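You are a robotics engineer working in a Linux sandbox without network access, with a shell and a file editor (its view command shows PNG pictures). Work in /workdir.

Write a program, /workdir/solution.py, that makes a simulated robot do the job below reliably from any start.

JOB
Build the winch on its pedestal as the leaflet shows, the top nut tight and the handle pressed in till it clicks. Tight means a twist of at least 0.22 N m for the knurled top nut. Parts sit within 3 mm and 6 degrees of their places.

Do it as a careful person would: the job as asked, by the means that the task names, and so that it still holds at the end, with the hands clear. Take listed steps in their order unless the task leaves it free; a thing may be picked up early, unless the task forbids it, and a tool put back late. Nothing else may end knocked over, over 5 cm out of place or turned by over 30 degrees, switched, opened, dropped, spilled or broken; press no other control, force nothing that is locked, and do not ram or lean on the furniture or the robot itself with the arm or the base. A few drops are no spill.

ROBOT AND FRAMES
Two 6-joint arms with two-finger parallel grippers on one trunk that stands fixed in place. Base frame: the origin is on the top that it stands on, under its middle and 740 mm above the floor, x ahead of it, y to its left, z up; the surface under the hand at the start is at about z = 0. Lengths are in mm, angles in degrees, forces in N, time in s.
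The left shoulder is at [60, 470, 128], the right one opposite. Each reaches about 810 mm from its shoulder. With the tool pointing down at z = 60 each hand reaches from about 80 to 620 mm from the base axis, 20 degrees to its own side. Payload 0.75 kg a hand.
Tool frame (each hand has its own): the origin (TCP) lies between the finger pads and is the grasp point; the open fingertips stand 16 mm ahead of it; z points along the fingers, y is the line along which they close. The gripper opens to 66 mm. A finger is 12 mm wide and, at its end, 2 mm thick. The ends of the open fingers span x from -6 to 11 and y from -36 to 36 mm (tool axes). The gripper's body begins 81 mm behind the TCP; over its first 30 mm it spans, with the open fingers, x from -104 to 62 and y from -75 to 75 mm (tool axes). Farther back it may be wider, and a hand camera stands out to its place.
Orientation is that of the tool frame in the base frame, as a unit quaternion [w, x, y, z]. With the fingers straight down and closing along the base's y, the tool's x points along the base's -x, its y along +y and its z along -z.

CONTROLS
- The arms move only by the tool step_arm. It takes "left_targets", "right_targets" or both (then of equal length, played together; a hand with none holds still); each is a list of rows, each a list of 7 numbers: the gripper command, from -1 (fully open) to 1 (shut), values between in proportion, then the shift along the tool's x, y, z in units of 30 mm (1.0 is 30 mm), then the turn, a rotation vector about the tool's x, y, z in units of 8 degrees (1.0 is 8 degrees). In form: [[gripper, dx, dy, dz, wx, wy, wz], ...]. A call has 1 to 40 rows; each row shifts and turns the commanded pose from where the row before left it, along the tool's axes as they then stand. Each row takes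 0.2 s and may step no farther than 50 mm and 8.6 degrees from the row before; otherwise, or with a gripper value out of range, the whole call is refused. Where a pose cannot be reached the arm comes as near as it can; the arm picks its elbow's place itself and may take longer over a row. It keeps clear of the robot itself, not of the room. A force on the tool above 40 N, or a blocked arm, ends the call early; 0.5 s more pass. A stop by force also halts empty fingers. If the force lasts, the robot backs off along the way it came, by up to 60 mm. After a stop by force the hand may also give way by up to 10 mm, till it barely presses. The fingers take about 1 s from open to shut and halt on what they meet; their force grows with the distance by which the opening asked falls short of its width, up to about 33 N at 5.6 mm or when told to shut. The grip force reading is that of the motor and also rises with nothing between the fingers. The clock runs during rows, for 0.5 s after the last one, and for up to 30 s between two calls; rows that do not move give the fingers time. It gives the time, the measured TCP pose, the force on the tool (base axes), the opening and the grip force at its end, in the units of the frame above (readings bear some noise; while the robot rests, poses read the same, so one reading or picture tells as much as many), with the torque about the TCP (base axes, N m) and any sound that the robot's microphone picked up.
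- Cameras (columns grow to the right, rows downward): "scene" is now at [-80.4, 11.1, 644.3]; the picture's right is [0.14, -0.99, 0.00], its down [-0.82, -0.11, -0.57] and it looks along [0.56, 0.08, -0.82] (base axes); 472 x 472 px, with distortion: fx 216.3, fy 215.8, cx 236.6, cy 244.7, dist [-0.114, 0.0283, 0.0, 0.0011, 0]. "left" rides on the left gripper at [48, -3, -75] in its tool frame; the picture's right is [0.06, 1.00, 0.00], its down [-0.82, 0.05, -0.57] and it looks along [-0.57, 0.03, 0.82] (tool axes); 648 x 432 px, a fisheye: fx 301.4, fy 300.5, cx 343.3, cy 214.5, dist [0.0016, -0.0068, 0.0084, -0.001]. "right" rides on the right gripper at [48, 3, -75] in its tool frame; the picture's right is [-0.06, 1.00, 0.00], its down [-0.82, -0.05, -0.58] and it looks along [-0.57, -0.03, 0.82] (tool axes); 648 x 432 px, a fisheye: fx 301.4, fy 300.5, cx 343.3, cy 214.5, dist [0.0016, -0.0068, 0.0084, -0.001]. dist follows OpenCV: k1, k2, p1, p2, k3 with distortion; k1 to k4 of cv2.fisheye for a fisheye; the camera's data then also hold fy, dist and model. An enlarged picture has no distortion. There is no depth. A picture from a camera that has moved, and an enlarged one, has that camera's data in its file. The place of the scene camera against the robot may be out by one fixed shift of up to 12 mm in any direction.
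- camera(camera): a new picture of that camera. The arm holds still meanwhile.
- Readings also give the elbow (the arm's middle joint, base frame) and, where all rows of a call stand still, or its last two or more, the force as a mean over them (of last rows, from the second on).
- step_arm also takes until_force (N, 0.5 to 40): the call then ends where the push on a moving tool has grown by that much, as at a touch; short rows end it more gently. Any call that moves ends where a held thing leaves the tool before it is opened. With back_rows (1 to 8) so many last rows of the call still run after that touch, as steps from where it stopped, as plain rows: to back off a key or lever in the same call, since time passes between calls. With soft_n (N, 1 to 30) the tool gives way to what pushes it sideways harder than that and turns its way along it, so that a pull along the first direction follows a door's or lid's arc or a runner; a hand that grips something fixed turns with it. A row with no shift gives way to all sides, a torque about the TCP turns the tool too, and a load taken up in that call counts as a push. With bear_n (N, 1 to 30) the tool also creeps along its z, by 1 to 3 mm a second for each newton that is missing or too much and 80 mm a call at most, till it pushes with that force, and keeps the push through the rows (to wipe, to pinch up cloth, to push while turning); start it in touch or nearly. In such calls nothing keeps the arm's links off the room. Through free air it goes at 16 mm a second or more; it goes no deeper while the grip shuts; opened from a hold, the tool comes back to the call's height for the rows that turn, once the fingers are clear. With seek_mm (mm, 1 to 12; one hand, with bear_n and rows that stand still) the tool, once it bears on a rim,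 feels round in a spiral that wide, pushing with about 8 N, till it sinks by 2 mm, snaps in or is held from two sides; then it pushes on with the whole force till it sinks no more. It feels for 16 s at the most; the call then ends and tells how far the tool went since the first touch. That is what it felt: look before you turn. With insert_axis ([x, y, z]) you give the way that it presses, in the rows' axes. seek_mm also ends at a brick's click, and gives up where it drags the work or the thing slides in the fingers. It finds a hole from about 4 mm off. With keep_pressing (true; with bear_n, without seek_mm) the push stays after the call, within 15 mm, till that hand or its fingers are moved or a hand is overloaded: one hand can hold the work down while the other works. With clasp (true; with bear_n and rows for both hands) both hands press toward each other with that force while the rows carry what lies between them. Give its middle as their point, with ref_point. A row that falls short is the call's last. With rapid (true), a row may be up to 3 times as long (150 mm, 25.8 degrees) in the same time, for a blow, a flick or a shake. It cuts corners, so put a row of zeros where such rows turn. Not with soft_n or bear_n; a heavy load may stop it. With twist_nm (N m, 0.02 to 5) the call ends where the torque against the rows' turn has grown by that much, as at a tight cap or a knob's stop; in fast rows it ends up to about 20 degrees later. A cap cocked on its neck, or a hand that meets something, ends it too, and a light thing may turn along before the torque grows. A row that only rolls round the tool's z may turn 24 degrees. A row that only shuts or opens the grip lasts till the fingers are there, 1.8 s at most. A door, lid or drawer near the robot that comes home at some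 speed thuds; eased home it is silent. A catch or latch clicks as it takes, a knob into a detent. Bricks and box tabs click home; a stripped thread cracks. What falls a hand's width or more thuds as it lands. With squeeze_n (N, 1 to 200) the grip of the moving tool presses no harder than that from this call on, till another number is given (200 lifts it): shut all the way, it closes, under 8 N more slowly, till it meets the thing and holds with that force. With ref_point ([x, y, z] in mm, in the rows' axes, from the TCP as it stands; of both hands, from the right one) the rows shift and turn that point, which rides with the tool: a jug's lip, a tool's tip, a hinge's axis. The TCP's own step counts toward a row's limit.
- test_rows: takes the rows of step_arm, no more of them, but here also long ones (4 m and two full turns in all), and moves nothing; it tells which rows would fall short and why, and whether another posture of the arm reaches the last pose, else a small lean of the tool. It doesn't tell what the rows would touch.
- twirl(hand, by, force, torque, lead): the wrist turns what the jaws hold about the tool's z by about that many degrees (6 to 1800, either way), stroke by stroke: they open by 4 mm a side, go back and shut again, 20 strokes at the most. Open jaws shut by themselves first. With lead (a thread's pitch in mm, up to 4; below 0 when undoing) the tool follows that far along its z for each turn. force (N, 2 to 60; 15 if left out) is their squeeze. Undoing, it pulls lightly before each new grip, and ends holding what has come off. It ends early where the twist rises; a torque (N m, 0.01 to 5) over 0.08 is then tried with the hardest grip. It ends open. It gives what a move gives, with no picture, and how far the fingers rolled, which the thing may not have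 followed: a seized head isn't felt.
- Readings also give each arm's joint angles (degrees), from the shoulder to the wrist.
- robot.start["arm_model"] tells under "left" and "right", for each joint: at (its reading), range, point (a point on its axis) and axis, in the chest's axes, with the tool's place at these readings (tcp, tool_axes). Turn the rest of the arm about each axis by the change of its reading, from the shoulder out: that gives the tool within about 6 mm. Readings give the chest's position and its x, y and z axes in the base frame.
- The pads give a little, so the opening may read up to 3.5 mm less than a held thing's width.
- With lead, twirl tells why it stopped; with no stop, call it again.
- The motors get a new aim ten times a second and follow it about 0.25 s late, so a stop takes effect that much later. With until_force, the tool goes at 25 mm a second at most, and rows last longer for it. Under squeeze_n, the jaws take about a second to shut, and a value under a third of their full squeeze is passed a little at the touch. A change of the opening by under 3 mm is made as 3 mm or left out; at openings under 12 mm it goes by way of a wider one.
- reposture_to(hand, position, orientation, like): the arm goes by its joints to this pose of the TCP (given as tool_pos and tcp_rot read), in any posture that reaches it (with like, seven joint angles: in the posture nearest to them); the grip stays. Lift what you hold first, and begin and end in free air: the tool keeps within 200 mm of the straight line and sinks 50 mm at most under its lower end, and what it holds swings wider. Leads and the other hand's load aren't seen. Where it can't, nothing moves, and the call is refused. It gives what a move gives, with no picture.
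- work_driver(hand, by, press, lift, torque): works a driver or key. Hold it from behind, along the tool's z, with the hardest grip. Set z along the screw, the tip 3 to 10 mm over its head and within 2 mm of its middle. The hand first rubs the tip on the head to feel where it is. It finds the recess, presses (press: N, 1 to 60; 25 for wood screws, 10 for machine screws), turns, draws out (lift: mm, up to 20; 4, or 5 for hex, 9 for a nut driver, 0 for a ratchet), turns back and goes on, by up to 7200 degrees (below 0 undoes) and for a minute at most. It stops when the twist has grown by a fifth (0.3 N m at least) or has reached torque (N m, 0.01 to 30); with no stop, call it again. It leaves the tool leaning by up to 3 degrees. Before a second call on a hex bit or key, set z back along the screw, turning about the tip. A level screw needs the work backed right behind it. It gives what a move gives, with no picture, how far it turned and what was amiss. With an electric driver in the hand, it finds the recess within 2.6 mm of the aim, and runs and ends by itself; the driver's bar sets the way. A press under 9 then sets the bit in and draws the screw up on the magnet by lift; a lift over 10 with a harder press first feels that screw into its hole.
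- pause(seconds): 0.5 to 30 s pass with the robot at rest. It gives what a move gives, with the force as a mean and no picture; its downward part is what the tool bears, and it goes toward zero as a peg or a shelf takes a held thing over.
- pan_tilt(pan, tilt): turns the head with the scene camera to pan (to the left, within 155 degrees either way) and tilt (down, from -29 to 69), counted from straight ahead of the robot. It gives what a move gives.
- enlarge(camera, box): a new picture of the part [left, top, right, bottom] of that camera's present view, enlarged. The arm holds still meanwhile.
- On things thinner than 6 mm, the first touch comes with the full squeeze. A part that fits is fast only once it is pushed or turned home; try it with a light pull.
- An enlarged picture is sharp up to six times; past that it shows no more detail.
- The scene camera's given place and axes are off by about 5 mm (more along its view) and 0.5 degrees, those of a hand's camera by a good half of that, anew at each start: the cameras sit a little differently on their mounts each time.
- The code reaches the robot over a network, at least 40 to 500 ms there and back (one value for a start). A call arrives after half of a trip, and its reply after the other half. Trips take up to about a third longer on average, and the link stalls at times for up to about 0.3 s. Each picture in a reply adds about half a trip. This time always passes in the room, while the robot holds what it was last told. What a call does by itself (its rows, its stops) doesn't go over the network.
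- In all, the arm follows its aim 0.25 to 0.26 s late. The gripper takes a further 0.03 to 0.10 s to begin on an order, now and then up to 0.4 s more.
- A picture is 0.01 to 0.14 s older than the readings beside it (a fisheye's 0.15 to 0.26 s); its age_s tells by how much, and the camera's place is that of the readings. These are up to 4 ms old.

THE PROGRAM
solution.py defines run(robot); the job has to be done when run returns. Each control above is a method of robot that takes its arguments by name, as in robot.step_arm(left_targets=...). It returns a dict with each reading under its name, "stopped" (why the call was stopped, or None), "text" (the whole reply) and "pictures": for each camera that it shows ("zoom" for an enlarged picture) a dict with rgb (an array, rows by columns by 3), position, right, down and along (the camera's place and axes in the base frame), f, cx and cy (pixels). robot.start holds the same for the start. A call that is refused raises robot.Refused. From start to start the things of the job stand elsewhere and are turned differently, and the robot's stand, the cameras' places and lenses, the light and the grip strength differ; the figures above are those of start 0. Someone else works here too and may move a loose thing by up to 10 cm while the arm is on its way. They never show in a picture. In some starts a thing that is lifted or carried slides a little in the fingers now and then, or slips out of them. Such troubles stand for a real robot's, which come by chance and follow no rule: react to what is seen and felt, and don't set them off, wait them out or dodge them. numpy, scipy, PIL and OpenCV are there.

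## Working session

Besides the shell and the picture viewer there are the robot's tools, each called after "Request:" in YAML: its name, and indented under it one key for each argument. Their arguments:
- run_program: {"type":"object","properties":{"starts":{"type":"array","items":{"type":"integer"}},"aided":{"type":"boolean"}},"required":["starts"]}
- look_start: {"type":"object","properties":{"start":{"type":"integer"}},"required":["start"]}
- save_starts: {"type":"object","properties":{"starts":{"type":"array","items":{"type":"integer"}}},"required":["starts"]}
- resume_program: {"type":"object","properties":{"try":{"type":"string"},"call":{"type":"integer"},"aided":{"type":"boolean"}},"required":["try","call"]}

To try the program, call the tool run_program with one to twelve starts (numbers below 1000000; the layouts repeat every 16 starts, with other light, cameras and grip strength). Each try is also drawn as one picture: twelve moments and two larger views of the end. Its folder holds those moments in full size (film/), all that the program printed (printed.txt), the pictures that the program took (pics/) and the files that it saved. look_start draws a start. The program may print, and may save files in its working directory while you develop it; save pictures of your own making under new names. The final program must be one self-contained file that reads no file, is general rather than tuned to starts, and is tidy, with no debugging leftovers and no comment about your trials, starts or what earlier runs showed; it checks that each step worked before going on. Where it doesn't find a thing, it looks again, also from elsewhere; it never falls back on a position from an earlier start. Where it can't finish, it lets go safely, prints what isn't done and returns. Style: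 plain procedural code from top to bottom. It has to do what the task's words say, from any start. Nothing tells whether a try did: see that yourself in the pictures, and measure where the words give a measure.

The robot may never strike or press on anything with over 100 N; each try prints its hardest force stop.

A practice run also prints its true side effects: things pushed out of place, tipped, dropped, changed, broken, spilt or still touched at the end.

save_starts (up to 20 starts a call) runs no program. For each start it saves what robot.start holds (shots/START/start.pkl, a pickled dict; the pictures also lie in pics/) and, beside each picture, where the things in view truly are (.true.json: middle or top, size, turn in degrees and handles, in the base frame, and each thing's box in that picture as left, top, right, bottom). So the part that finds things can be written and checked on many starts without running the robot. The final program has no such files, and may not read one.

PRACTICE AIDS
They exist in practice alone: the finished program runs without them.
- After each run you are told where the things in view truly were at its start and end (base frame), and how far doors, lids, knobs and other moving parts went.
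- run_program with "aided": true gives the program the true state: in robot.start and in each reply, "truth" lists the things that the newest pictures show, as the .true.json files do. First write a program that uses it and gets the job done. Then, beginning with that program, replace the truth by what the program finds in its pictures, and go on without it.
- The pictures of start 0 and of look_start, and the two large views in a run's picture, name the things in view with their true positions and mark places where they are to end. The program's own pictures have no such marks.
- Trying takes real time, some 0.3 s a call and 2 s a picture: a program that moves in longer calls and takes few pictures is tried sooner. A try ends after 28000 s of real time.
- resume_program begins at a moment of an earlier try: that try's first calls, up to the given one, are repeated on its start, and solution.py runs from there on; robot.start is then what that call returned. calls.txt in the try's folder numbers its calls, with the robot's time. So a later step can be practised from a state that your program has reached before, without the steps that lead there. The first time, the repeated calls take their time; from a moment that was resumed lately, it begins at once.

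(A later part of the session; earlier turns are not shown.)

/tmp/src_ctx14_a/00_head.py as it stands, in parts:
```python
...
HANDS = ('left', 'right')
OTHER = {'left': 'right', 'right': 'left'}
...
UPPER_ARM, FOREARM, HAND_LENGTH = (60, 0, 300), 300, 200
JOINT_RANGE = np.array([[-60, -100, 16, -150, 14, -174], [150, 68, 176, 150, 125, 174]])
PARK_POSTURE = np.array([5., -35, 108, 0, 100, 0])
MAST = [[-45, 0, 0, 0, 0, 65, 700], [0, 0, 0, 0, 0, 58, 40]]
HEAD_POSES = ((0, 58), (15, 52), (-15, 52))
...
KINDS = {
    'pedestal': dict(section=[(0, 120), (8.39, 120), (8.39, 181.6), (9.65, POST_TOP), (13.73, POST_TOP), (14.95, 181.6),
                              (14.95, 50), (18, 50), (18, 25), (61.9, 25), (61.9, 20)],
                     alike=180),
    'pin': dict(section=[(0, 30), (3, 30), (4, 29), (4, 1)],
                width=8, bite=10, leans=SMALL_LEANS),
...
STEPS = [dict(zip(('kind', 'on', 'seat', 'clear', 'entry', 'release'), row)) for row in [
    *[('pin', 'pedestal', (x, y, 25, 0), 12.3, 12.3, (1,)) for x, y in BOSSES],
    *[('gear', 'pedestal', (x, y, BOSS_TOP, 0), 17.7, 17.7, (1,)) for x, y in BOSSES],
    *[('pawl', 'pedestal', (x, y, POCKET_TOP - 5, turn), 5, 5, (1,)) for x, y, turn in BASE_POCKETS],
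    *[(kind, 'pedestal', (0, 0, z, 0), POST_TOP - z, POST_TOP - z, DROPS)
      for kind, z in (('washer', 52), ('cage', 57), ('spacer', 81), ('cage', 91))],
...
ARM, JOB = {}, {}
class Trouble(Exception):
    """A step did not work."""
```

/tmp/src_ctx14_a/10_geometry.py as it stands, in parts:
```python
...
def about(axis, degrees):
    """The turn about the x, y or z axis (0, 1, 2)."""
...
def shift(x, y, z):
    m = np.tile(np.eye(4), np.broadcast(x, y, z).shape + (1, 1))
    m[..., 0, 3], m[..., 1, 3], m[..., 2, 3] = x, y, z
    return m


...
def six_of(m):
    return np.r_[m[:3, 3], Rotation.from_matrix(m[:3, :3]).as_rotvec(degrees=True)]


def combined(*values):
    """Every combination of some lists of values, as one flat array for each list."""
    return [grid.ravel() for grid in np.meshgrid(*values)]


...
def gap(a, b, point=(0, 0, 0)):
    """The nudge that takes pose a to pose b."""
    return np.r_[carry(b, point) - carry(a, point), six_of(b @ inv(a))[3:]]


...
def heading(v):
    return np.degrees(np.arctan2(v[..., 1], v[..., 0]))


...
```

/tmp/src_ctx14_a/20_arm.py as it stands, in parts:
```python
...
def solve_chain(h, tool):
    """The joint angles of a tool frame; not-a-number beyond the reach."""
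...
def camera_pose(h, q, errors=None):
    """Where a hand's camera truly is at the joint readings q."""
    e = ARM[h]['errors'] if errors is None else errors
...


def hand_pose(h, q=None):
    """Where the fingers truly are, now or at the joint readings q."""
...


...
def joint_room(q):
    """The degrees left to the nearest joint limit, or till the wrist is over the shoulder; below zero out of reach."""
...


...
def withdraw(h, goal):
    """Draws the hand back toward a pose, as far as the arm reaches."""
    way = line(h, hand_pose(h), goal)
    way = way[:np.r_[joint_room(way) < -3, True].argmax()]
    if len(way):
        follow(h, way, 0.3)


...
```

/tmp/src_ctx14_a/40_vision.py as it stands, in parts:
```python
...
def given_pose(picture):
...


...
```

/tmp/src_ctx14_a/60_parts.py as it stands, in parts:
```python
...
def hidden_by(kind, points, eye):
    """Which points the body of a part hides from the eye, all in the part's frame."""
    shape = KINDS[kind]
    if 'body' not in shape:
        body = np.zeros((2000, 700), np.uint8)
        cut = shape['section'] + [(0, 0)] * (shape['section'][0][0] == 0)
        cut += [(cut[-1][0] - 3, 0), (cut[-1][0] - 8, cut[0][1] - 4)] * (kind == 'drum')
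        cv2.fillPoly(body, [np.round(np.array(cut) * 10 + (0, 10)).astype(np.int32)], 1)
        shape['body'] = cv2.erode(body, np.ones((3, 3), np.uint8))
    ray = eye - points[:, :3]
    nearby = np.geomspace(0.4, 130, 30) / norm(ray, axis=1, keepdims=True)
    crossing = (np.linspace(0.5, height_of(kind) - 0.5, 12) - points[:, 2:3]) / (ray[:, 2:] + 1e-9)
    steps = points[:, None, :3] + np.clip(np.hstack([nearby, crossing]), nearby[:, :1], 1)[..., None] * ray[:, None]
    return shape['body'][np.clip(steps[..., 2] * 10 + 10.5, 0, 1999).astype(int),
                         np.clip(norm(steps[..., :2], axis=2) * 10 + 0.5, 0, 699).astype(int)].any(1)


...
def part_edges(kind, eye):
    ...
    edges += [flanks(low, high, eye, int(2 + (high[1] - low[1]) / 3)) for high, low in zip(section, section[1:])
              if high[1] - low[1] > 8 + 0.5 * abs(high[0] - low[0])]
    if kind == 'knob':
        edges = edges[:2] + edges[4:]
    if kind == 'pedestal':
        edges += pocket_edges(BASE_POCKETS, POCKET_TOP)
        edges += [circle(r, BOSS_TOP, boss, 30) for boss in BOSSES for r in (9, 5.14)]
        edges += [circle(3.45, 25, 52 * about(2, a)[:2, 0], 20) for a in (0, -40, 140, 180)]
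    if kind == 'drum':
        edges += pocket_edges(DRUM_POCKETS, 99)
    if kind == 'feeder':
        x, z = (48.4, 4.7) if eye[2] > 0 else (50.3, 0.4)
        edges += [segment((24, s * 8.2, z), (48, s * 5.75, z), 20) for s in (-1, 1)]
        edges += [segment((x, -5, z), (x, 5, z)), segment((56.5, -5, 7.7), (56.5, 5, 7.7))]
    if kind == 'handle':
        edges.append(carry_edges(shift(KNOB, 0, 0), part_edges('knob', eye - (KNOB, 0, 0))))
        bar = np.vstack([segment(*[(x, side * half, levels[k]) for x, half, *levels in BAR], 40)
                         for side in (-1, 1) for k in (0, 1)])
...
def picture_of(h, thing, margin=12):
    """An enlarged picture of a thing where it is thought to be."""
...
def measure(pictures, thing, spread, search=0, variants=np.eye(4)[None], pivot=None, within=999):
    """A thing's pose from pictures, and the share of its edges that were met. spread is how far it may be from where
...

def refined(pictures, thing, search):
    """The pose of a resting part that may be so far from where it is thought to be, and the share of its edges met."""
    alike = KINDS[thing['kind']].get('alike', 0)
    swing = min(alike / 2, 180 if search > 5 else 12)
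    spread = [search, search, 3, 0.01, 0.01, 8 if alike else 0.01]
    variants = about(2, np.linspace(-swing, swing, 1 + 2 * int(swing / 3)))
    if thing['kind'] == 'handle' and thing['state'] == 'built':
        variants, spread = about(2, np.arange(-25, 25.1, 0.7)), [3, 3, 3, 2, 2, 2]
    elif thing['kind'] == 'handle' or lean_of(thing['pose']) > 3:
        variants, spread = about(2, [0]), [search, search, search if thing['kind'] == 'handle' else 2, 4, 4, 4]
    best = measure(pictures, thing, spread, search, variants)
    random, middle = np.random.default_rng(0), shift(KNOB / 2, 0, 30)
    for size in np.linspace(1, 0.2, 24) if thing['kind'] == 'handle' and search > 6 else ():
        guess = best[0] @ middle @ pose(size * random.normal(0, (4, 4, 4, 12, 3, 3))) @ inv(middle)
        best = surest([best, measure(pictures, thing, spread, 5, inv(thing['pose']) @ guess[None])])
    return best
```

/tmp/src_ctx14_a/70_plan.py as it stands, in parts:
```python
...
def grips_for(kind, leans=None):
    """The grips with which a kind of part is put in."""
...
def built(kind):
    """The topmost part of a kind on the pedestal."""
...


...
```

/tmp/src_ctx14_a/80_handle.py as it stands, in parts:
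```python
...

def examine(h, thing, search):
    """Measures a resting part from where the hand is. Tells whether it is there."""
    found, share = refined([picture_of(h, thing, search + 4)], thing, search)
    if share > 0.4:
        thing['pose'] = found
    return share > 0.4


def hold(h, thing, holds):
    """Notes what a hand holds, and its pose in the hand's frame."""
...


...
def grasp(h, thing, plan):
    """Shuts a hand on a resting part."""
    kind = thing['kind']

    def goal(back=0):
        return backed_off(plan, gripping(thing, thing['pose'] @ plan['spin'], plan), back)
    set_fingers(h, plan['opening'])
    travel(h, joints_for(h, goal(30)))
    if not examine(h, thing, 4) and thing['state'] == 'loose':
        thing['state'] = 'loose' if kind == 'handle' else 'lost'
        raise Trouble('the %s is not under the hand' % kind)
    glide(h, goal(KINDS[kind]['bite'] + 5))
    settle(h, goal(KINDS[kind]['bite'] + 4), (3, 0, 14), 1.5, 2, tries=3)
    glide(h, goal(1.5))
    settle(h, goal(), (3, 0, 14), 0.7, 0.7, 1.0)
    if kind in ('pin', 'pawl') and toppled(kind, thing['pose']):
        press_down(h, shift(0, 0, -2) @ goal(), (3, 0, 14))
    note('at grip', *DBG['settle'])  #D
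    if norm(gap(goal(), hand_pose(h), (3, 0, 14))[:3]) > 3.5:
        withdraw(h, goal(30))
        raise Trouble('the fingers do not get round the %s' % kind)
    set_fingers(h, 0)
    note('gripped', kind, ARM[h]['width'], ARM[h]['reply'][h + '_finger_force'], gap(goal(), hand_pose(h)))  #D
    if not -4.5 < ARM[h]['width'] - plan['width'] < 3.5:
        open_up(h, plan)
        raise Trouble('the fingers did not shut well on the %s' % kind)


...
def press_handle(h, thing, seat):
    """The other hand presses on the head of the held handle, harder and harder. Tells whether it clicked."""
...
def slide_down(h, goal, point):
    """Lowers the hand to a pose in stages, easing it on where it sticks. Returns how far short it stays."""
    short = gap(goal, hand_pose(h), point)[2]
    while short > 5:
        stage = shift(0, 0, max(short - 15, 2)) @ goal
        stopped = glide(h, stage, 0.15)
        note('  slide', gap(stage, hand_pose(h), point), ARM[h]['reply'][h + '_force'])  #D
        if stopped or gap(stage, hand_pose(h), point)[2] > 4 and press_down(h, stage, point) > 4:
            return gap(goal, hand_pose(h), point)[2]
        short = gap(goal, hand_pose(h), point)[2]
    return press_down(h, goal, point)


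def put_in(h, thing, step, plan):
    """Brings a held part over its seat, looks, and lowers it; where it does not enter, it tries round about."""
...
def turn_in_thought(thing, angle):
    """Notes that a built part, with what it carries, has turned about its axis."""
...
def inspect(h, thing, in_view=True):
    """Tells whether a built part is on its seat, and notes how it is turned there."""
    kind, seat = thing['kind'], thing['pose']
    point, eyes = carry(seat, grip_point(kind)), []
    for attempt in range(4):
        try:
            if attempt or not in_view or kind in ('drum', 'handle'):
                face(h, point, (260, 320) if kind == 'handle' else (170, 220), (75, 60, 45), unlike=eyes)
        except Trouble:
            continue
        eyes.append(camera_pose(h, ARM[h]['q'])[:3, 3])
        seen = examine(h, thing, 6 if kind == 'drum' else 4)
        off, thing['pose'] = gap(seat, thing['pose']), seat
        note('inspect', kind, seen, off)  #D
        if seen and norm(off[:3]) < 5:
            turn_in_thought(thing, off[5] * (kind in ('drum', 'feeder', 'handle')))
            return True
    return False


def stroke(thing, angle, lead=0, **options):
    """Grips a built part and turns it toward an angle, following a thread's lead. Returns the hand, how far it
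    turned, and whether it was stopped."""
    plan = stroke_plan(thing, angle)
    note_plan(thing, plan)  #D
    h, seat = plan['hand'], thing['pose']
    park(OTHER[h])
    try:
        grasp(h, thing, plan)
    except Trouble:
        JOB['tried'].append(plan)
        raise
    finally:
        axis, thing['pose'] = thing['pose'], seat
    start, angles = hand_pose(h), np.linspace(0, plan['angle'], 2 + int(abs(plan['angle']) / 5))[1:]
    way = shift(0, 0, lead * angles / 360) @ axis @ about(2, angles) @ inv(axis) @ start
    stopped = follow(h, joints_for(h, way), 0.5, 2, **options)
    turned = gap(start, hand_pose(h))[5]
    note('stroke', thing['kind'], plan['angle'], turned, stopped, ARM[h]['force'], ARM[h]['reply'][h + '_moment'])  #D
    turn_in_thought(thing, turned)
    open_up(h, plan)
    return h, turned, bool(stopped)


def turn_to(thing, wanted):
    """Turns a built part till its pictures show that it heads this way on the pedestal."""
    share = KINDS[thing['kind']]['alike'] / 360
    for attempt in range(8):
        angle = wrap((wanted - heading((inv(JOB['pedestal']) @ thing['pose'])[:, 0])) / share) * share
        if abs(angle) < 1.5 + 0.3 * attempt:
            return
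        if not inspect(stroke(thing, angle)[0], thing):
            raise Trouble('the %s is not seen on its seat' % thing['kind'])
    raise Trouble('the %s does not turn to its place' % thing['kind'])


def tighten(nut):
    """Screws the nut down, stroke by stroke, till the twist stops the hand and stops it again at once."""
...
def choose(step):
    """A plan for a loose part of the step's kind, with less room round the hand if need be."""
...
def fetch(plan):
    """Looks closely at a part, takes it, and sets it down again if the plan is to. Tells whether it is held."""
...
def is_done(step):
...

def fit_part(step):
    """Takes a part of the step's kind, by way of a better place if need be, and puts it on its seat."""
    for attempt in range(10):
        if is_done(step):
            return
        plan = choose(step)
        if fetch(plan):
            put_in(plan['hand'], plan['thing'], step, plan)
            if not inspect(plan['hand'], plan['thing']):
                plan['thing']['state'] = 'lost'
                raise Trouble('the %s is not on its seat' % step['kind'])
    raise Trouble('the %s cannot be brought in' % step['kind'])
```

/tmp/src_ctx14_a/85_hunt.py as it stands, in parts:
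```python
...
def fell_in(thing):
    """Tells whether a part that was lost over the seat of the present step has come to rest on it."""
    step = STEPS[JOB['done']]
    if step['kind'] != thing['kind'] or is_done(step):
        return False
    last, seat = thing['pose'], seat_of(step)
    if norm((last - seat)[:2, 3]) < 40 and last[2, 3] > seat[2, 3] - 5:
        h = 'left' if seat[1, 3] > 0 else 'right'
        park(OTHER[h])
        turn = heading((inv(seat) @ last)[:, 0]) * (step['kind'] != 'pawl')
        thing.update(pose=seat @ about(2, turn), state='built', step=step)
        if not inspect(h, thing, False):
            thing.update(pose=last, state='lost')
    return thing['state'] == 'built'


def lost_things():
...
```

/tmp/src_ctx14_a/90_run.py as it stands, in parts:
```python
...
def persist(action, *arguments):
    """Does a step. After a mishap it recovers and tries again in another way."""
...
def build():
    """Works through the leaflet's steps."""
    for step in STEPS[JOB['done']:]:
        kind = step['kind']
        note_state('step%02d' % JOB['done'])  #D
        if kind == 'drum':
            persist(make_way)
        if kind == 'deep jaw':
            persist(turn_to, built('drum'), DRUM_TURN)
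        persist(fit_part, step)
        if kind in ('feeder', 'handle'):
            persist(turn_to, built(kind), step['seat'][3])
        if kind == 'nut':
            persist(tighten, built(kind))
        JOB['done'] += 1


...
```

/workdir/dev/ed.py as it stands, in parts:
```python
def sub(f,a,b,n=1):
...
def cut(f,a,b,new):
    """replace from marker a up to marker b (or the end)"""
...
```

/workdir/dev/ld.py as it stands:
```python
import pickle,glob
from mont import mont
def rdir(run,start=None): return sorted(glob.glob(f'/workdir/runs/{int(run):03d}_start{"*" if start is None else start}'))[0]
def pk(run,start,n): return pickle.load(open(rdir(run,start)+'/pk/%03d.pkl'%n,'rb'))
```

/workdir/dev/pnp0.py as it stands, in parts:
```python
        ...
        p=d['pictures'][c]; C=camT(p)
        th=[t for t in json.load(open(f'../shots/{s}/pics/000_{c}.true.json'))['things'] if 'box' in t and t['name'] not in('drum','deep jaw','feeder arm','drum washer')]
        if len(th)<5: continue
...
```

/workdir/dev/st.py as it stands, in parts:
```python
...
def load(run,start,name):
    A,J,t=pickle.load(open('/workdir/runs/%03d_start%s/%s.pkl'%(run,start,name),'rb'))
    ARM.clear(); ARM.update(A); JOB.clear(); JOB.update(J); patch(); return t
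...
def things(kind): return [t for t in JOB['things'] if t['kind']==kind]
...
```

```bash
cd /workdir && cat > /tmp/e1.py <<'EOF'
import sys; sys.path.insert(0,'dev')
from ed import *
sub('src/20_arm.py',"way = way[:np.r_[joint_room(way) < -3, True].argmax()]","way = way[:np.r_[joint_room(way) < min(-3, joint_room(ARM[h]['q']) - 1), True].argmax()]")
sub('src/00_head.py',"[-60, -100, 16, -150, 14, -174]","[-60, -100, 21, -150, 14, -174]")
sub('src/00_head.py',"MAST = [[-45, 0, 0, 0, 0, 65, 700], [0, 0, 0, 0, 0, 58, 40]]","MAST = [[-45, 0, 0, 0, 0, 72, 700], [0, 0, 0, 0, 0, 58, 130]]")
sub('src/80_handle.py',"    while short > 5:","    while short > 6:")
sub('src/60_parts.py','''def refined(pictures, thing, search):
    """The pose of a resting part that may be so far from where it is thought to be, and the share of its edges met."""
    alike = KINDS[thing['kind']].get('alike', 0)
    swing = min(alike / 2, 180 if search > 5 else 12)
    spread = [search, search, 3, 0.01, 0.01, 8 if alike else 0.01]
''','''def refined(pictures, thing, search, swing=180):
    """The pose of a resting part that may be so far (search) and so much turned (swing) from how it is thought to be,
    and the share of its edges met."""
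    swing = min(KINDS[thing['kind']].get('alike', 0) / 2, swing)
    spread = [search, search, 3, 0.01, 0.01, 8 if swing else 0.01]
''')
sub('src/60_parts.py',"about(2, np.arange(-25, 25.1, 0.7)), [3, 3, 3, 2, 2, 2]","about(2, np.arange(-swing, swing + 0.1, 0.7)), [3, 3, 3, 2, 2, 2]")
sub('src/80_handle.py','''def examine(h, thing, search):''','''def examine(h, thing, search, swing):''')
sub('src/80_handle.py','''refined([picture_of(h, thing, search + 4)], thing, search)''','''refined([picture_of(h, thing, search + 4)], thing, search, swing)''')
sub('src/80_handle.py','''if not examine(h, thing, 4) and thing''','''if not examine(h, thing, 4, 0 if kind in ('drum', 'handle') else 12) and thing''')
sub('src/80_handle.py','''seen = examine(h, thing, 6 if kind == 'drum' else 4)''','''seen = examine(h, thing, *{'drum': (6, 180), 'handle': (4, 25)}.get(kind, (4, 12)))''')
sub('src/60_parts.py','''    return shape['body'][np.clip(steps[..., 2] * 10 + 10.5, 0, 1999).astype(int),
                         np.clip(norm(steps[..., :2], axis=2) * 10 + 0.5, 0, 699).astype(int)].any(1)''','''    outward = norm(steps[..., :2] * (1, 2.1 if kind == 'pawl' else 1), axis=2)
    return shape['body'][np.clip(steps[..., 2] * 10 + 10.5, 0, 1999).astype(int),
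                         np.clip(outward * 10 + 0.5, 0, 699).astype(int)].any(1)''')
sub('src/80_handle.py','''        if not inspect(stroke(thing, angle)[0], thing):
            raise Trouble('the %s is not seen on its seat' % thing['kind'])
''','''        confirm(stroke(thing, angle)[0], thing)
''')
sub('src/80_handle.py','''def stroke(thing, angle''','''def confirm(h, thing):
    """Makes sure that a part is on its seat. If the part of the present step is not, it counts as lost."""
    if not inspect(h, thing):
        thing['state'] = 'lost' if thing['step'] is STEPS[JOB['done']] else 'built'
        raise Trouble('the %s is not on its seat' % thing['kind'])


def stroke(thing, angle''')
cut('src/80_handle.py','def fit_part(step):',None,'''def fit_part(step):
    """Takes a part of the step's kind, by way of a better place if need be, puts it on its seat, and turns it home."""
    kind = step['kind']
    for attempt in range(10):
        plan = not is_done(step) and choose(step)
        if not plan:
            break
        if fetch(plan):
            put_in(plan['hand'], plan['thing'], step, plan)
            confirm(plan['hand'], plan['thing'])
    if not is_done(step):
        raise Trouble('the %s cannot be brought in' % kind)
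    if kind in ('feeder', 'handle'):
        turn_to(built(kind), step['seat'][3])
    if kind == 'nut':
        tighten(built(kind))
''')
sub('src/90_run.py','''        if kind in ('feeder', 'handle'):
            persist(turn_to, built(kind), step['seat'][3])
        if kind == 'nut':
            persist(tighten, built(kind))
''','')
sub('src/85_hunt.py','''            thing.update(pose=last, state='lost')
''','''            thing.update(pose=last, state='lost')
        elif thing['kind'] == 'handle':
            press_handle(OTHER[h], thing, thing['pose'])
''')
EOF
python /tmp/e1.py && grep -n "refined(\|examine(" src/*.py && python build.py && cat dev/dry.py | head -80; ls runs/048_start49 | head -50
```

```text
src/60_parts.py:253:def refined(pictures, thing, search, swing=180):
src/65_survey.py:203:            at, share = refined([cropped(view, points)], dict(kind=kind, pose=at, state='loose'), 6)
src/80_handle.py:21:def examine(h, thing, search, swing):
src/80_handle.py:23:    found, share = refined([picture_of(h, thing, search + 4)], thing, search, swing)
src/80_handle.py:60:        found, share = refined(pictures[-1 - long:], thing, 10) if attempt >= long else (before, 0)
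src/80_handle.py:78:    if not examine(h, thing, 4, 0 if kind in ('drum', 'handle') else 12) and thing['state'] == 'loose':
src/80_handle.py:312:        seen = examine(h, thing, *{'drum': (6, 180), 'handle': (4, 25)}.get(kind, (4, 12)))
2710 lines
"""dry run on the stand-in: python dev/dry.py FIRST N.."""
import os,sys,time,traceback
os.environ['FK']='/tmp/fk%s'%sys.argv[2]
exec(open('/workdir/dev/fake.py').read()); blind()
RUNOF={0:40,1:39,2:38,3:38,4:40,5:39,6:40,7:40,8:40,9:40,10:40,11:40,12:41,13:41,14:41,15:41}
first=int(sys.argv[1])
for n in map(int,sys.argv[2:]):
    A,J,_=pickle.load(open('/workdir/runs/%03d_start%d/step00.pkl'%(RUNOF[n],n),'rb'))
    ARM.clear(); ARM.update(A); JOB.clear(); JOB.update(J); JOB['tried']=[]; patch()
    for s in STEPS[:first]:
        t=[t for t in JOB['things'] if t['kind']==s['kind'] and t['state']=='loose'][0]
        t.update(pose=seat_of(s)@shift(0,0,-6*(s['kind']=='nut')),state='built',step=s)
    JOB['robot']=R=Robot(n,A); DBG['troubles']=[]; DBG['log']=open('log%d.txt'%n,'w'); DBG['t0']=t0=time.time(); DBG['draw']=False
    G['hunt']=lambda *a:None; G['note_state']=lambda *a:None; G['note_picture']=lambda *a:None; G['note_keep']=lambda *a:None
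    G['press_handle0']=G.get('press_handle0',G['press_handle']); G['press_handle']=lambda *a:G['press_handle0'](*a) or True
    G['grasp0']=G.get('grasp0',G['grasp']); G['grasp']=lambda h,t,p:(G['set_fingers'](h,p['opening']),setattr(R,'want',p['width']),G['grasp0'](h,t,p),setattr(R,'want',1.5))
    try: JOB['done']=first; build(); clear_hands()
    except Trouble as e: print('FAIL',e)
    except Exception: traceback.print_exc()
    L=open('log%d.txt'%n).read().split('\n')
    print(n,'done',JOB['done'],'t',int(R.t),'cpu %d'%(time.time()-t0),'relays',[l.split()[l.split().index('PLAN')+1] for l in L if 'PLAN' in l and '{}' in l],DBG['troubles'][:5],flush=True)
calls.txt
film
film.png
fit
log.txt
pics
pk
printed.txt
solution.py
step00.pkl
step01.pkl
step02.pkl
step03.pkl
step04.pkl
step05.pkl
step06.pkl
step07.pkl
step08.pkl
step09.pkl
step10.pkl
step11.pkl
step12.pkl
step13.pkl
step14.pkl
step15.pkl
step16.pkl
step17.pkl
step18.pkl
step19.pkl
views.pkl
```

```bash
cd /workdir && grep -n -E "measure drum|inspect drum|stroke drum|PLAN drum" runs/048_start49/log.txt | cut -c1-150 | tail -20; cat dev/fm.py | head -40; sed -n 1,60p dev/debug.py
```

```text
811:[1322  713 p152] stroke drum -3.61 -3.49 None [-1.2  0.5  0.2] [-0.03, -0.1, 0.06]
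812:[1332  716 p153] measure drum [-0.49  0.07 -1.33  0.    0.   -3.18] 0.77 366 refined
813:[1332  716 p153] inspect drum True [-0.49  0.07 -1.33  0.    0.   -3.18]
814:[1332  717 p153] PLAN drum [322.33  46.96  27.  ] left lean -80 score 20.0 {'angle': 3.0659472695926553} 
815:[1342  720 p154] measure drum [-0.6  -1.06 -0.49 -0.   -0.   -0.06] 0.58 296 refined
818:[1354  725 p154] stroke drum 3.07 2.77 None [-0.9 -0.2 -0.6] [-0.09, -0.04, 0.01]
819:[1364  729 p155] measure drum [-0.18 -0.16 -1.19  0.   -0.   -0.21] 0.76 298 refined
820:[1364  729 p155] inspect drum True [-0.18 -0.16 -1.19  0.   -0.   -0.21]
837:[1438  759 p162] measure drum [-0.41 -0.35 -0.73  0.05 -0.13 -0.04] 0.82 60 <genexpr>
838:[1438  759 p162] measure drum [-0.36 -0.53 -0.72  0.06 -0.14 -0.44] 0.81 63 <genexpr>
847:[1458  767 p163] PLAN drum [322.33  46.96  27.  ] right lean -80 score 22.8 {'angle': -18.816936432214476} 
848:[1470  771 p164] measure drum [-0.35 -0.24 -0.45  0.   -0.   -0.3 ] 0.55 302 refined
851:[1486  779 p164] stroke drum -18.82 -18.48 None [0.9 0.1 0.2] [-0.12, 0.0, 0.04]
852:[1495  784 p165] measure drum [ 1.14 -0.24 -0.29  0.    0.    4.97] 0.81 292 refined
853:[1495  784 p165] inspect drum True [ 1.14 -0.24 -0.29  0.    0.    4.97]
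854:[1495  784 p165] PLAN drum [322.33  46.96  27.  ] left lean -80 score 20.0 {'angle': -5.303260113687784} 
855:[1508  788 p166] measure drum [ 0.98 -0.52 -0.35 -0.   -0.   -5.14] 0.58 300 refined
858:[1521  795 p166] stroke drum -5.3 -5.14 None [-1.   2.1  0.5] [0.09, 0.06, 0.01]
859:[1531  800 p167] measure drum [ 0.88 -0.02 -1.17  0.   -0.    0.07] 0.82 301 refined
860:[1531  800 p167] inspect drum True [ 0.88 -0.02 -1.17  0.   -0.    0.07]
"""python dev/fm.py RUN START [-raw] n a:b ... : montage of fit pictures (or raw where there is no fit)"""
import sys,os,cv2,glob,numpy as np,pickle; sys.path.insert(0,'/workdir/dev')
from ld import *
a=[x for x in sys.argv[1:] if not x.startswith('-')]; d=rdir(a[0],int(a[1])); ns=[]
for x in a[2:]: ns+=list(range(int(x.split(':')[0]),int(x.split(':')[1])+1)) if ':' in x else [int(x)]
ims=[]
for n in ns:
    f=d+'/fit/%03d.jpg'%n
    r=d+'/fit/%03d_raw.jpg'%n
    if os.path.exists(f) and '-raw' not in sys.argv: ims.append(cv2.imread(f)[:,:,::-1])
    elif os.path.exists(r):
        im=(255*(cv2.imread(r)[:,:,::-1]/255.)**.7).astype(np.uint8); cv2.putText(im,str(n),(3,16),0,0.6,(255,255,0),1,cv2.LINE_AA); ims.append(im)
    else: print('no picture',n)
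cols=len(ims) if len(ims)<=3 else 2 if len(ims)==4 else 3 if len(ims)<=6 else 4 if len(ims)<=16 else 5 if len(ims)<=25 else 6
mont(ims,cols,min(500,1400//cols))
import traceback, numpy as np, pickle, time, os, sys, cv2
np.set_printoptions(precision=2,suppress=True,linewidth=220)
DBG={'pics':[],'log':None,'t':0,'n':0,'truth':None,'calls':0,'keep':False,'fits':0}
def _sol():
    f=sys._getframe(2)
    return f.f_globals
def note(*a):
    if a[0]=='TROUBLE': DBG.setdefault('troubles',[]).append('%d %s'%(DBG['t'],a[1][:50]))
    if DBG['log'] is None: DBG['log']=open('log.txt','a'); DBG['t0']=time.time()
    print('[%4d %4.0f p%d]'%(DBG['t'],time.time()-DBG['t0'],DBG['n']),*[np.round(x,2) if isinstance(x,(float,np.floating)) else x for x in a],file=DBG['log'],flush=True)
def note_call(h,reply):
    DBG['t']=reply['time_s']; DBG['calls']+=1
    if reply['stopped']: note('STOPPED',h,reply['stopped'])
    for l in reply['text'].split('\n'):
        if l and not l.startswith(('time_s','left_','right_','chest ','head pan','left joints allow','right joints allow','stops so far','stopped in')): note('TEXT',l[:400])
def note_settle(h,k,miss):
    DBG['settle']=(k,miss)
    if DBG.get('verbose'): note('  settle',k,miss)
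def note_picture(p,reply):
    p['n']=DBG['n']; DBG['n']+=1
    if reply.get('truth'): DBG['truth']=reply['truth']; p['truth']=reply['truth']
    os.makedirs('fit',exist_ok=True); cv2.imwrite('fit/%03d_raw.jpg'%p['n'],p['rgb'][:,:,::-1],[cv2.IMWRITE_JPEG_QUALITY,92])
    if DBG['keep']:
        os.makedirs('pk',exist_ok=True); pickle.dump(p,open('pk/%03d.pkl'%p['n'],'wb'))
def note_fit(p,seen,edges_from,tag=''):
    g=sys._getframe(1).f_globals
    if not DBG.get('draw',True) or 'n' not in p: return
    E=edges_from(np.linalg.inv(seen)[:3,3],p); u=g['project'](p,g['carry'](seen,E[:,:3])); ok=g['uncovered'](p,u)
    im=p.setdefault('drawn',(255*(p['rgb']/255.)**.7).astype(np.uint8)[:,:,::-1].copy())
    for x,k in zip(u,ok):
        if np.abs(x).max()<5000: cv2.circle(im,(int(x[0]*16),int(x[1]*16)),14,(255,0,255) if k else (0,0,255),-1,cv2.LINE_AA,4)
    if 'n' not in p: return
    cv2.putText(im,'%d %s'%(p['n'],tag),(3,16),0,0.6,(0,255,255),1,cv2.LINE_AA)
    os.makedirs('fit',exist_ok=True); cv2.imwrite('fit/%03d.jpg'%p['n'],im,[cv2.IMWRITE_JPEG_QUALITY,90])
def note_plan(thing,plan):
    g=plan['grip']; lean=np.degrees(np.arctan2(g[2,0],-g[2,2]))
    note('PLAN',thing['kind'],thing['pose'][:3,3],plan['hand'],'lean %.0f score %.1f'%(lean,plan['score']),{k:float(v) for k,v in plan.items() if k in('angle','seat_spin','release')},plan['relay'][:2,3] if 'relay' in plan else '')
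def note_creep(h,change,moved,bias):
    if DBG.get('verbose'): note('    creep',change,moved,bias)
def note_views(views):
    pickle.dump(([{k:(x.round().astype(np.uint8) if k=='rgb' else x) for k,x in v.items() if k in('rgb','fingers','camera','pose','f','cx','cy')} for v in views],sys._getframe(1).f_globals['JOB']['robot'].start.get('truth')),open('views.pkl' if not os.path.exists('step00.pkl') else 'views_%d.pkl'%DBG['t'],'wb'))
def note_state(name):
    g=sys._getframe(1).f_globals
    if name=='trouble': name+='%d'%DBG['t']
    note('STATE',name,'t=%.2f'%DBG['t'])
    pickle.dump(({h:dict(a,reply=None) for h,a in g['ARM'].items()},{k:v for k,v in g['JOB'].items() if k not in('robot','hook','mishaps')},DBG['t']),open(name+'.pkl','wb'))
def note_end():
    note_state_g=sys._getframe(1).f_globals; J=note_state_g['JOB']
    note('END',J['done']); print('done',J['done'],'real %.0f s'%(time.time()-DBG['t0']),'troubles',DBG.get('troubles',[]))

def note_keep(p,yes):
    if yes: os.makedirs('pk',exist_ok=True); pickle.dump({k:v for k,v in p.items() if k!='drawn'},open('pk/%03d.pkl'%p['n'],'wb'))
```

```bash
cd /workdir && cat > dev/rp.py <<'EOF'
"""exec after st.py: pic(run,start,n) rebuilds the program's picture n (0-based = log's pN-1) from the saved pics"""
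import json,re
def pic(run,start,n,width=None):
    d='/workdir/runs/%03d_start%s'%(run,start)
    fs=[f for f in glob.glob(d+'/pics/*.json') if not f.endswith('.true.json')]
    fs=sorted(fs,key=lambda f:(int(os.path.basename(f).split('_')[0]),f))
    raw=cv2.imread(d+'/fit/%03d_raw.jpg'%n).astype(int)
    zs=[f for f in fs if 'zoom' in f]
    best=None
    for f in zs[max(0,n-30):n+3]:
        im=cv2.imread(f.replace('.json','.png'))
        if im is not None and im.shape==raw.shape:
            e=abs(im[::8,::8].astype(int)-raw[::8,::8]).mean()
            if best is None or e<best[0]: best=e,f,im
    e,f,im=best; j=json.load(open(f))
    p=dict(j,rgb=im[:,:,::-1].copy()); p.pop('dist',None); p.pop('model',None)
    g=given_pose(p)
    opts=[]
    for h in HANDS:
        q=solve_chain(h,g@inv(ARM[h]['mount'])); opts.append((h,q))
    name=os.path.basename(f)
    h=j.get('camera') if j.get('camera') in HANDS else ('left' if 'left' in name else 'right' if 'right' in name else max(opts,key=lambda o:joint_room(o[1]))[0])
    q=dict(opts)[h]
    p.update(camera=h,q=q,width=66 if width is None else width,pose=camera_pose(h,q),err=e,file=f)
    return p
EOF
ls runs/048_start49/pics | sed -n '1,12p;300,306p'; cat $(ls runs/048_start49/pics/*zoom*.json | head -1)
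```

```text
000_left.json
000_left.png
000_right.json
000_right.png
000_scene.json
000_scene.png
008_scene.json
008_scene.png
009_zoom.json
009_zoom.png
011_zoom.json
011_zoom.png
468_zoom.png
471_zoom.json
471_zoom.png
479_zoom.json
479_zoom.png
480_zoom.json
480_zoom.png
{"position": [-82.8, -0.1, 640.8], "right": [-0.0015, -1.0, 0.0], "down": [-0.8475, 0.0012, -0.5308], "along": [0.5308, -0.0008, -0.8475], "f": 1277.6, "cx": 346.5, "cy": 268.3, "age_s": 0.034}
```

```bash
cd /workdir && cat > /tmp/d1.py <<'EOF'
exec(open('/workdir/dev/st.py').read()); exec(open('/workdir/dev/rp.py').read())
DBG['log']=open('/dev/null','w'); DBG['t0']=0
load(48,49,'step13')
ims=[]
for n in (164,166):
    load(48,49,'step13')
    d=built('drum')
    if n==164: turn_in_thought(d,-18.5)
    else: turn_in_thought(d,-18.5+4.97-5.14)
    best=None
    for h in HANDS:
        pass
    p=pic(48,49,n); p['n']=n
    print(n,p['camera'],p['err'],p['file'],p['q'].round(), heading((inv(JOB['pedestal'])@d['pose'])[:,0]))
    for h in HANDS:
        q=solve_chain(h,given_pose(p)@inv(ARM[h]['mount'])); pp=dict(p,camera=h,q=q,pose=camera_pose(h,q))
        if joint_room(q)<-3: continue
        for k in ('fingers','drawn'): pp.pop(k,None)
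        f,s=refined([pp],d,6,180); print(h,gap(d['pose'],f),s)
        if s>0.4: ims.append(pp['drawn'])
cv2.imwrite('/workdir/v/a.png',np.hstack([cv2.resize(i,(700,700)) for i in ims]))
EOF
python /tmp/d1.py
```

```text
164 right 1.4748767972361936 /workdir/runs/048_start49/pics/781_zoom.json [ 67.  26.  54.  -5.  74. 160.] 90.31693643221448
right [ 0.31 -0.69 -0.66 -0.    0.    0.58] 0.8176470588235294
166 left 1.1416958796931362 /workdir/runs/048_start49/pics/796_zoom.json [ 63.   6.  82.  -3.  65. 151.] 90.14693643221447
left [-0.22 -0.69 -1.83  0.   -0.   -4.53] 0.749271137026239
```

View /workdir/v/a.png

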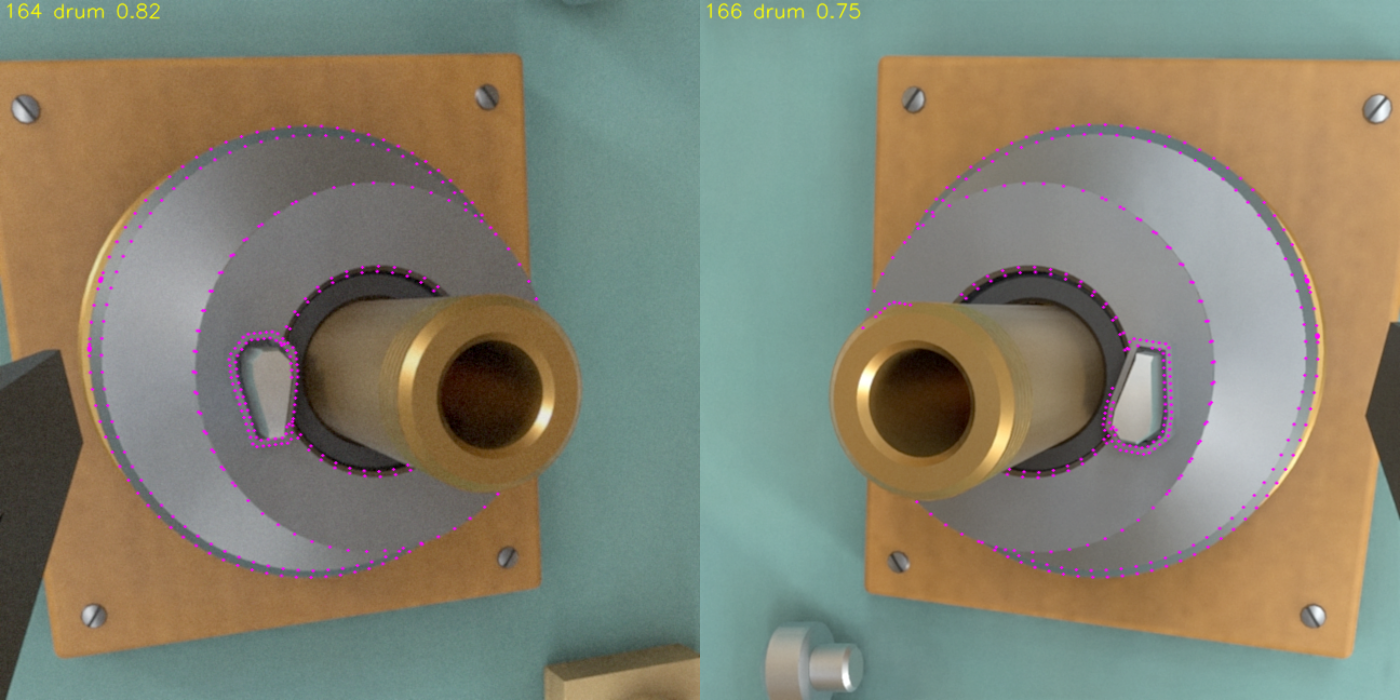

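```bash
cd /workdir && python - <<'EOF'
import sys; sys.path.insert(0,'dev')
from ed import *
sub('src/60_parts.py',"""    if kind == 'drum':
        edges += pocket_edges""","""    if kind == 'drum' and eye[2] > 99 + 0.4 * norm(eye[:2]):
        edges += pocket_edges""")
EOF
python build.py; for r in 48_start52 48_start54; do echo $r; grep -E "check_hold|TROUBLE|STATE tr" runs/0$r/log.txt | awk '{ if ($0 ~ /TROUBLE|STATE/ || $(NF-2)<0.5) print }' | cut -c1-150; done; ls runs/048_start52/*.pkl runs/048_start54/tr*.pkl | grep trouble
```

```text
2710 lines
48_start52
[ 604  415 p102] TROUBLE the gear slipped out 
[ 604  415 p102] STATE trouble604 t=604.80
[ 894  544 p136] measure washer [-0.35 -0.17  0.18 -0.09  0.07  0.  ] 0.31 163 check_hold
[ 971  574 p141] measure cage [ 0.12 -0.78  1.19 -0.53  0.51 -0.01] 0.45 133 check_hold
[1702  894 p190] measure ring [-2.93  0.64 -0.02  0.43  0.03 -0.  ] 0.14 165 check_hold
[1726  914 p192] measure ring [-2.85  1.93 -0.04 -0.23 -0.03  0.  ] 0.15 165 check_hold
[1755  934 p194] measure ring [-2.9   0.66 -0.37  0.15  0.42  0.  ] 0.16 166 check_hold
[1874 1007 p196] measure ring [-0.14  1.44  0.5   0.32  0.15 -0.  ] 0.16 164 check_hold
[2060 1124 p197] TROUBLE the ring does not go in 
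[2060 1124 p197] STATE trouble2060 t=2060.70
[2074 1133 p198] measure ring [-2.73 -3.11  0.01  1.5  -1.24  0.01] 0.47 165 check_hold
[2784 1428 p240] TROUBLE the handle slipped out 
[2784 1428 p240] STATE trouble2784 t=2784.10
[2848 1469 p256] measure handle [-0.97 -0.   -4.8   2.37 -0.28  0.7 ] 0.23 247 check_hold
[2911 1504 p259] TROUBLE the handle slipped out 
[2911 1504 p259] STATE trouble2911 t=2911.30
48_start54
[1027  601 p135] TROUBLE the drum is not under the hand 
[1027  601 p135] STATE trouble1027 t=1027.00
[1102  655 p152] measure drum [ -6.77  -0.51  -1.14   3.08 -11.52  -0.31] 0.12 242 check_hold
[4081 3333 p167] TROUBLE the left arm was stopped on its way: out of reach 
[4081 3333 p167] STATE trouble4081 t=4081.40
runs/048_start52/trouble2060.pkl
runs/048_start52/trouble2784.pkl
runs/048_start52/trouble2911.pkl
runs/048_start52/trouble604.pkl
runs/048_start54/trouble1027.pkl
runs/048_start54/trouble4081.pkl
```

```bash
cd /workdir && cat > /tmp/d2.py <<'EOF'
exec(open('/workdir/dev/st.py').read()); exec(open('/workdir/dev/rp.py').read())
DBG['log']=open('/dev/null','w'); DBG['t0']=0
def wide(h,thing,p,search,more,slid):
    kind, pads = thing['kind'], inv(ARM[h]['holds']) @ shift(3, 0, 10)
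    swing = {'handle': 12, 'spindle': 40, 'drum': 12}.get(kind, 0)+more
    a,d=combined(np.arange(-swing, swing + 1, 2),slid)
    variants = pads @ shift(0,0,d) @ about(1, a) @ inv(pads)
    spread = [search,search,search, 3, 3, 3 if 'alike' in KINDS[kind] else 0.01]
    t=time.time()
    f,s=measure([p], thing, spread, search, variants)
    print('  ',search,more,slid,'share %.2f'%s,six_of(inv(hand_pose(h))@f@pads@inv(shift(3,0,10))),'%.1fs'%(time.time()-t))
    return s
ims=[]
for run,start,state,kind,ns in((48,52,'trouble2060','ring',(189,191,195)),(48,54,'trouble1027','drum',(151,)),(48,52,'trouble2784','handle',(255,))):
  for n in ns:
    load(run,start,state); t=things(kind)[0]
    p=pic(run,start,n); h=p['camera']
    if t['state']=='held': h=t['hand']
    q=solve_chain(h,given_pose(p)@inv(ARM[h]['mount'])); ARM[h]['q']=q
    p.update(camera=h,q=q,pose=camera_pose(h,q),width=KINDS[kind]['width']-1.5,n=n)
    if t['state']!='held':
        if kind=='handle': continue
        hold(h,t,inv(grips_for(kind)[0]['grip']))
    print(start,kind,n,h,q.round())
    for a in ((3,0,(0,)),(8,0,(0,)),(8,8,(0,)),(8,8,(0,4,8)),(5,8,(0,4,8)),(5,8,(-3,0,3,6,9))):
        p.pop('drawn',None); wide(h,t,p,*a)
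    ims.append(p['drawn'])
cv2.imwrite('/workdir/v/a.png',np.hstack([cv2.resize(i,(450,450)) for i in ims]))
EOF
python /tmp/d2.py
```

```text
52 ring 189 left [  56.   -5.  107.  -41.   59. -110.]
   3 0 (0,) share 0.16 [-2.31 -0.63 -1.89  0.16  0.07  0.13] 0.2s
   8 0 (0,) share 0.84 [ 4.35 -0.07  2.87 -0.49 -0.01 -0.41] 0.1s
   8 8 (0,) share 0.84 [ 4.35 -0.07  2.87 -0.49 -0.01 -0.41] 0.1s
   8 8 (0, 4, 8) share 0.84 [ 4.35 -0.07  2.87 -0.49 -0.01 -0.41] 0.1s
   5 8 (0, 4, 8) share 0.84 [ 4.35 -0.07  2.87 -0.49 -0.   -0.41] 0.2s
   5 8 (-3, 0, 3, 6, 9) share 0.84 [ 4.35 -0.07  2.87 -0.49 -0.   -0.41] 0.1s
52 ring 191 left [  56.   -4.  107.  -41.   59. -110.]
   3 0 (0,) share 0.14 [-2.17 -1.9  -1.89 -0.16 -0.05 -0.14] 0.2s
   8 0 (0,) share 0.84 [ 4.36 -0.09  2.93 -0.55 -0.25 -0.46] 0.1s
   8 8 (0,) share 0.84 [ 4.36 -0.09  2.93 -0.55 -0.25 -0.46] 0.1s
   8 8 (0, 4, 8) share 0.84 [ 4.36 -0.09  2.93 -0.55 -0.25 -0.46] 0.1s
   5 8 (0, 4, 8) share 0.84 [ 4.35 -0.09  2.93 -0.55 -0.25 -0.46] 0.1s
   5 8 (-3, 0, 3, 6, 9) share 0.84 [ 4.35 -0.09  2.93 -0.55 -0.25 -0.46] 0.1s
52 ring 195 left [  56.   -4.  107.  -41.   60. -109.]
   3 0 (0,) share 0.14 [ 0.27 -1.45  0.08 -0.15 -0.36 -0.12] 0.2s
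   8 0 (0,) share 0.82 [ 4.56 -0.07  3.15 -0.43 -1.72 -0.35] 0.1s
   8 8 (0,) share 0.87 [ 5.01 -0.06  2.99 -0.41 -2.9  -0.38] 0.1s
   8 8 (0, 4, 8) share 0.87 [ 5.01 -0.06  2.99 -0.41 -2.9  -0.38] 0.1s
   5 8 (0, 4, 8) share 0.85 [ 4.78 -0.06  3.05 -0.41 -2.26 -0.35] 0.1s
   5 8 (-3, 0, 3, 6, 9) share 0.85 [ 4.78 -0.06  3.05 -0.41 -2.26 -0.35] 0.1s
54 drum 151 right [ 82.  24.  81. -90.  65.  99.]
   3 0 (0,) share 0.12 [ 0.13  0.06 -1.99  0.2  -0.78 -0.13] 0.2s
   8 0 (0,) share 0.17 [-1.03  2.07 -1.53  0.26 -2.15 -0.75] 0.2s
   8 8 (0,) share 0.17 [-1.03  2.07 -1.53  0.26 -2.15 -0.75] 0.1s
   8 8 (0, 4, 8) share 0.24 [ 3.47  0.21 12.38  0.06  3.4  -0.11] 0.2s
   5 8 (0, 4, 8) share 0.19 [ 4.33 -0.41 11.51 -0.08 -2.45  0.18] 0.2s
   5 8 (-3, 0, 3, 6, 9) share 0.16 [ 3.8   0.8  12.03  0.14 -2.75 -0.53] 0.2s
```

View /workdir/v/a.png

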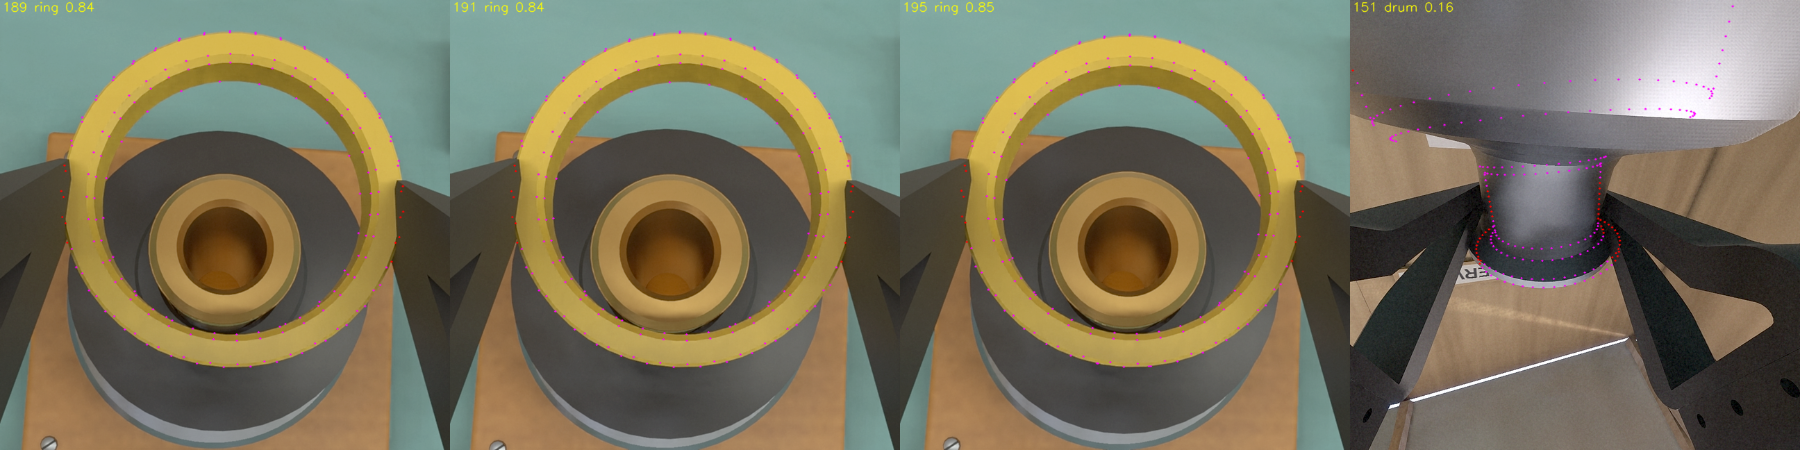

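```bash
cd /workdir && sed -i 's/a,d=combined(np.arange(-swing, swing + 1, 2),slid)/a,d,e=combined(np.arange(-swing, swing + 1, 2),slid,slid)/; s/shift(0,0,d) @ about/shift(e,0,d) @ about/; s/for a in ((3,0,(0,)).*/for a in ((3,0,(-6,-3,0,3,6)),(3,6,(-6,-3,0,3,6)),(3,0,(-8,-4,0,4,8)),(2,0,(-8,-6,-4,-2,0,2,4,6,8)),(3,0,(-6,-3,0,3,6))):/; s/(189,191,195)/(189,)/' /tmp/d2.py && python /tmp/d2.py; grep -A3 "measure drum.*check_hold" runs/048_start54/log.txt | cut -c1-140 | head; grep -h "measure drum.*check_hold" runs/04[258]_*/log.txt | cut -c1-100 | head -30
```

```text
52 ring 189 left [  56.   -5.  107.  -41.   59. -110.]
   3 0 (-6, -3, 0, 3, 6) share 0.85 [ 4.37 -0.07  2.86 -0.48 -0.06 -0.4 ] 0.3s
   3 6 (-6, -3, 0, 3, 6) share 0.81 [ 4.73 -0.07  2.8  -0.46 -1.1  -0.41] 0.2s
   3 0 (-8, -4, 0, 4, 8) share 0.84 [ 4.33 -0.07  2.89 -0.49  0.04 -0.41] 0.1s
   2 0 (-8, -6, -4, -2, 0, 2, 4, 6, 8) share 0.84 [ 4.35 -0.07  2.88 -0.49 -0.02 -0.41] 0.1s
   3 0 (-6, -3, 0, 3, 6) share 0.85 [ 4.37 -0.07  2.86 -0.48 -0.06 -0.4 ] 0.1s
54 drum 151 right [ 82.  24.  81. -90.  65.  99.]
   3 0 (-6, -3, 0, 3, 6) share 0.16 [ 8.54  1.53  8.31  0.46 -2.97  0.85] 0.5s
   3 6 (-6, -3, 0, 3, 6) share 0.12 [ -3.72   1.42  -0.76   0.42 -13.56   0.52] 0.4s
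   3 0 (-8, -4, 0, 4, 8) share 0.25 [ 8.    0.03  9.34  0.1   5.58 -0.28] 0.3s
   2 0 (-8, -6, -4, -2, 0, 2, 4, 6, 8) share 0.22 [ 6.44 -0.82 10.03 -0.02  2.37  0.16] 0.8s
   3 0 (-6, -3, 0, 3, 6) share 0.16 [ 8.54  1.53  8.31  0.46 -2.97  0.85] 0.3s
[1102  655 p152] measure drum [ -6.77  -0.51  -1.14   3.08 -11.52  -0.31] 0.12 242 check_hold
[1110  659 p153] measure cage [ 1.21  0.06  0.42 -0.    0.    0.  ] 0.72 112 spot
[1119  664 p154] measure cage [-0.32  0.37  0.17  0.   -0.    0.  ] 0.87 117 spot
[1119  664 p154] measure drum [-5.02  0.01 -1.35 -6.95 -7.98 -1.75] 0.15 712 spot
[1434  969 p204] measure drum [-0.38 -0.46  0.21 -0.45 -0.31  0.18] 0.77 176 check_hold
[1069  835 p170] measure drum [-0.21 -0.2   0.04 -0.01 -0.5   0.14] 0.67 214 check_hold
[1563 1098 p245] measure drum [-0.11 -0.06  0.05  0.14 -0.2  -0.16] 0.66 204 check_hold
[1748 1246 p346] measure drum [ -5.48  -0.18  -0.83   0.4  -11.32  -0.4 ] 0.66 268 check_hold
[1146  984 p237] measure drum [-0.35 -0.24  0.39  0.1  -0.24 -0.02] 0.69 197 check_hold
[1250  996 p241] measure drum [-1.12  4.4  -0.97 -8.14 -2.13  0.1 ] 0.66 203 check_hold
[1667 1161 p269] measure drum [-5.43 -1.19 -0.83  3.06 -9.16 -0.13] 0.09 254 check_hold
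[1063  815 p172] measure drum [ 0.16  0.29  0.1   0.02 -0.34 -0.18] 0.64 199 check_hold
[1129  642 p154] measure drum [-0.14 -0.53 -0.13 -0.06 -0.15  0.01] 0.78 190 check_hold
[1128  631 p141] measure drum [ 0.3  -0.14 -0.01 -0.18 -0.2  -0.05] 0.63 198 check_hold
[ 929  565 p133] measure drum [ 0.15 -0.31  0.37  0.01 -0.3  -0.05] 0.63 218 check_hold
[ 878  518 p150] measure drum [-0.2   0.02 -0.11  0.04 -0.25 -0.13] 0.65 244 check_hold
[1239  684 p158] measure drum [0.47 0.02 0.01 0.06 0.12 0.08] 0.69 197 check_hold
[1137  671 p163] measure drum [-0.48  0.3  -0.1  -0.19 -0.24  0.08] 0.49 175 check_hold
[1102  655 p152] measure drum [ -6.77  -0.51  -1.14   3.08 -11.52  -0.31] 0.12 242 check_hold
[1360  710 p183] measure drum [-0.11 -0.16  0.29 -0.23 -0.19 -0.09] 0.76 172 check_hold
```

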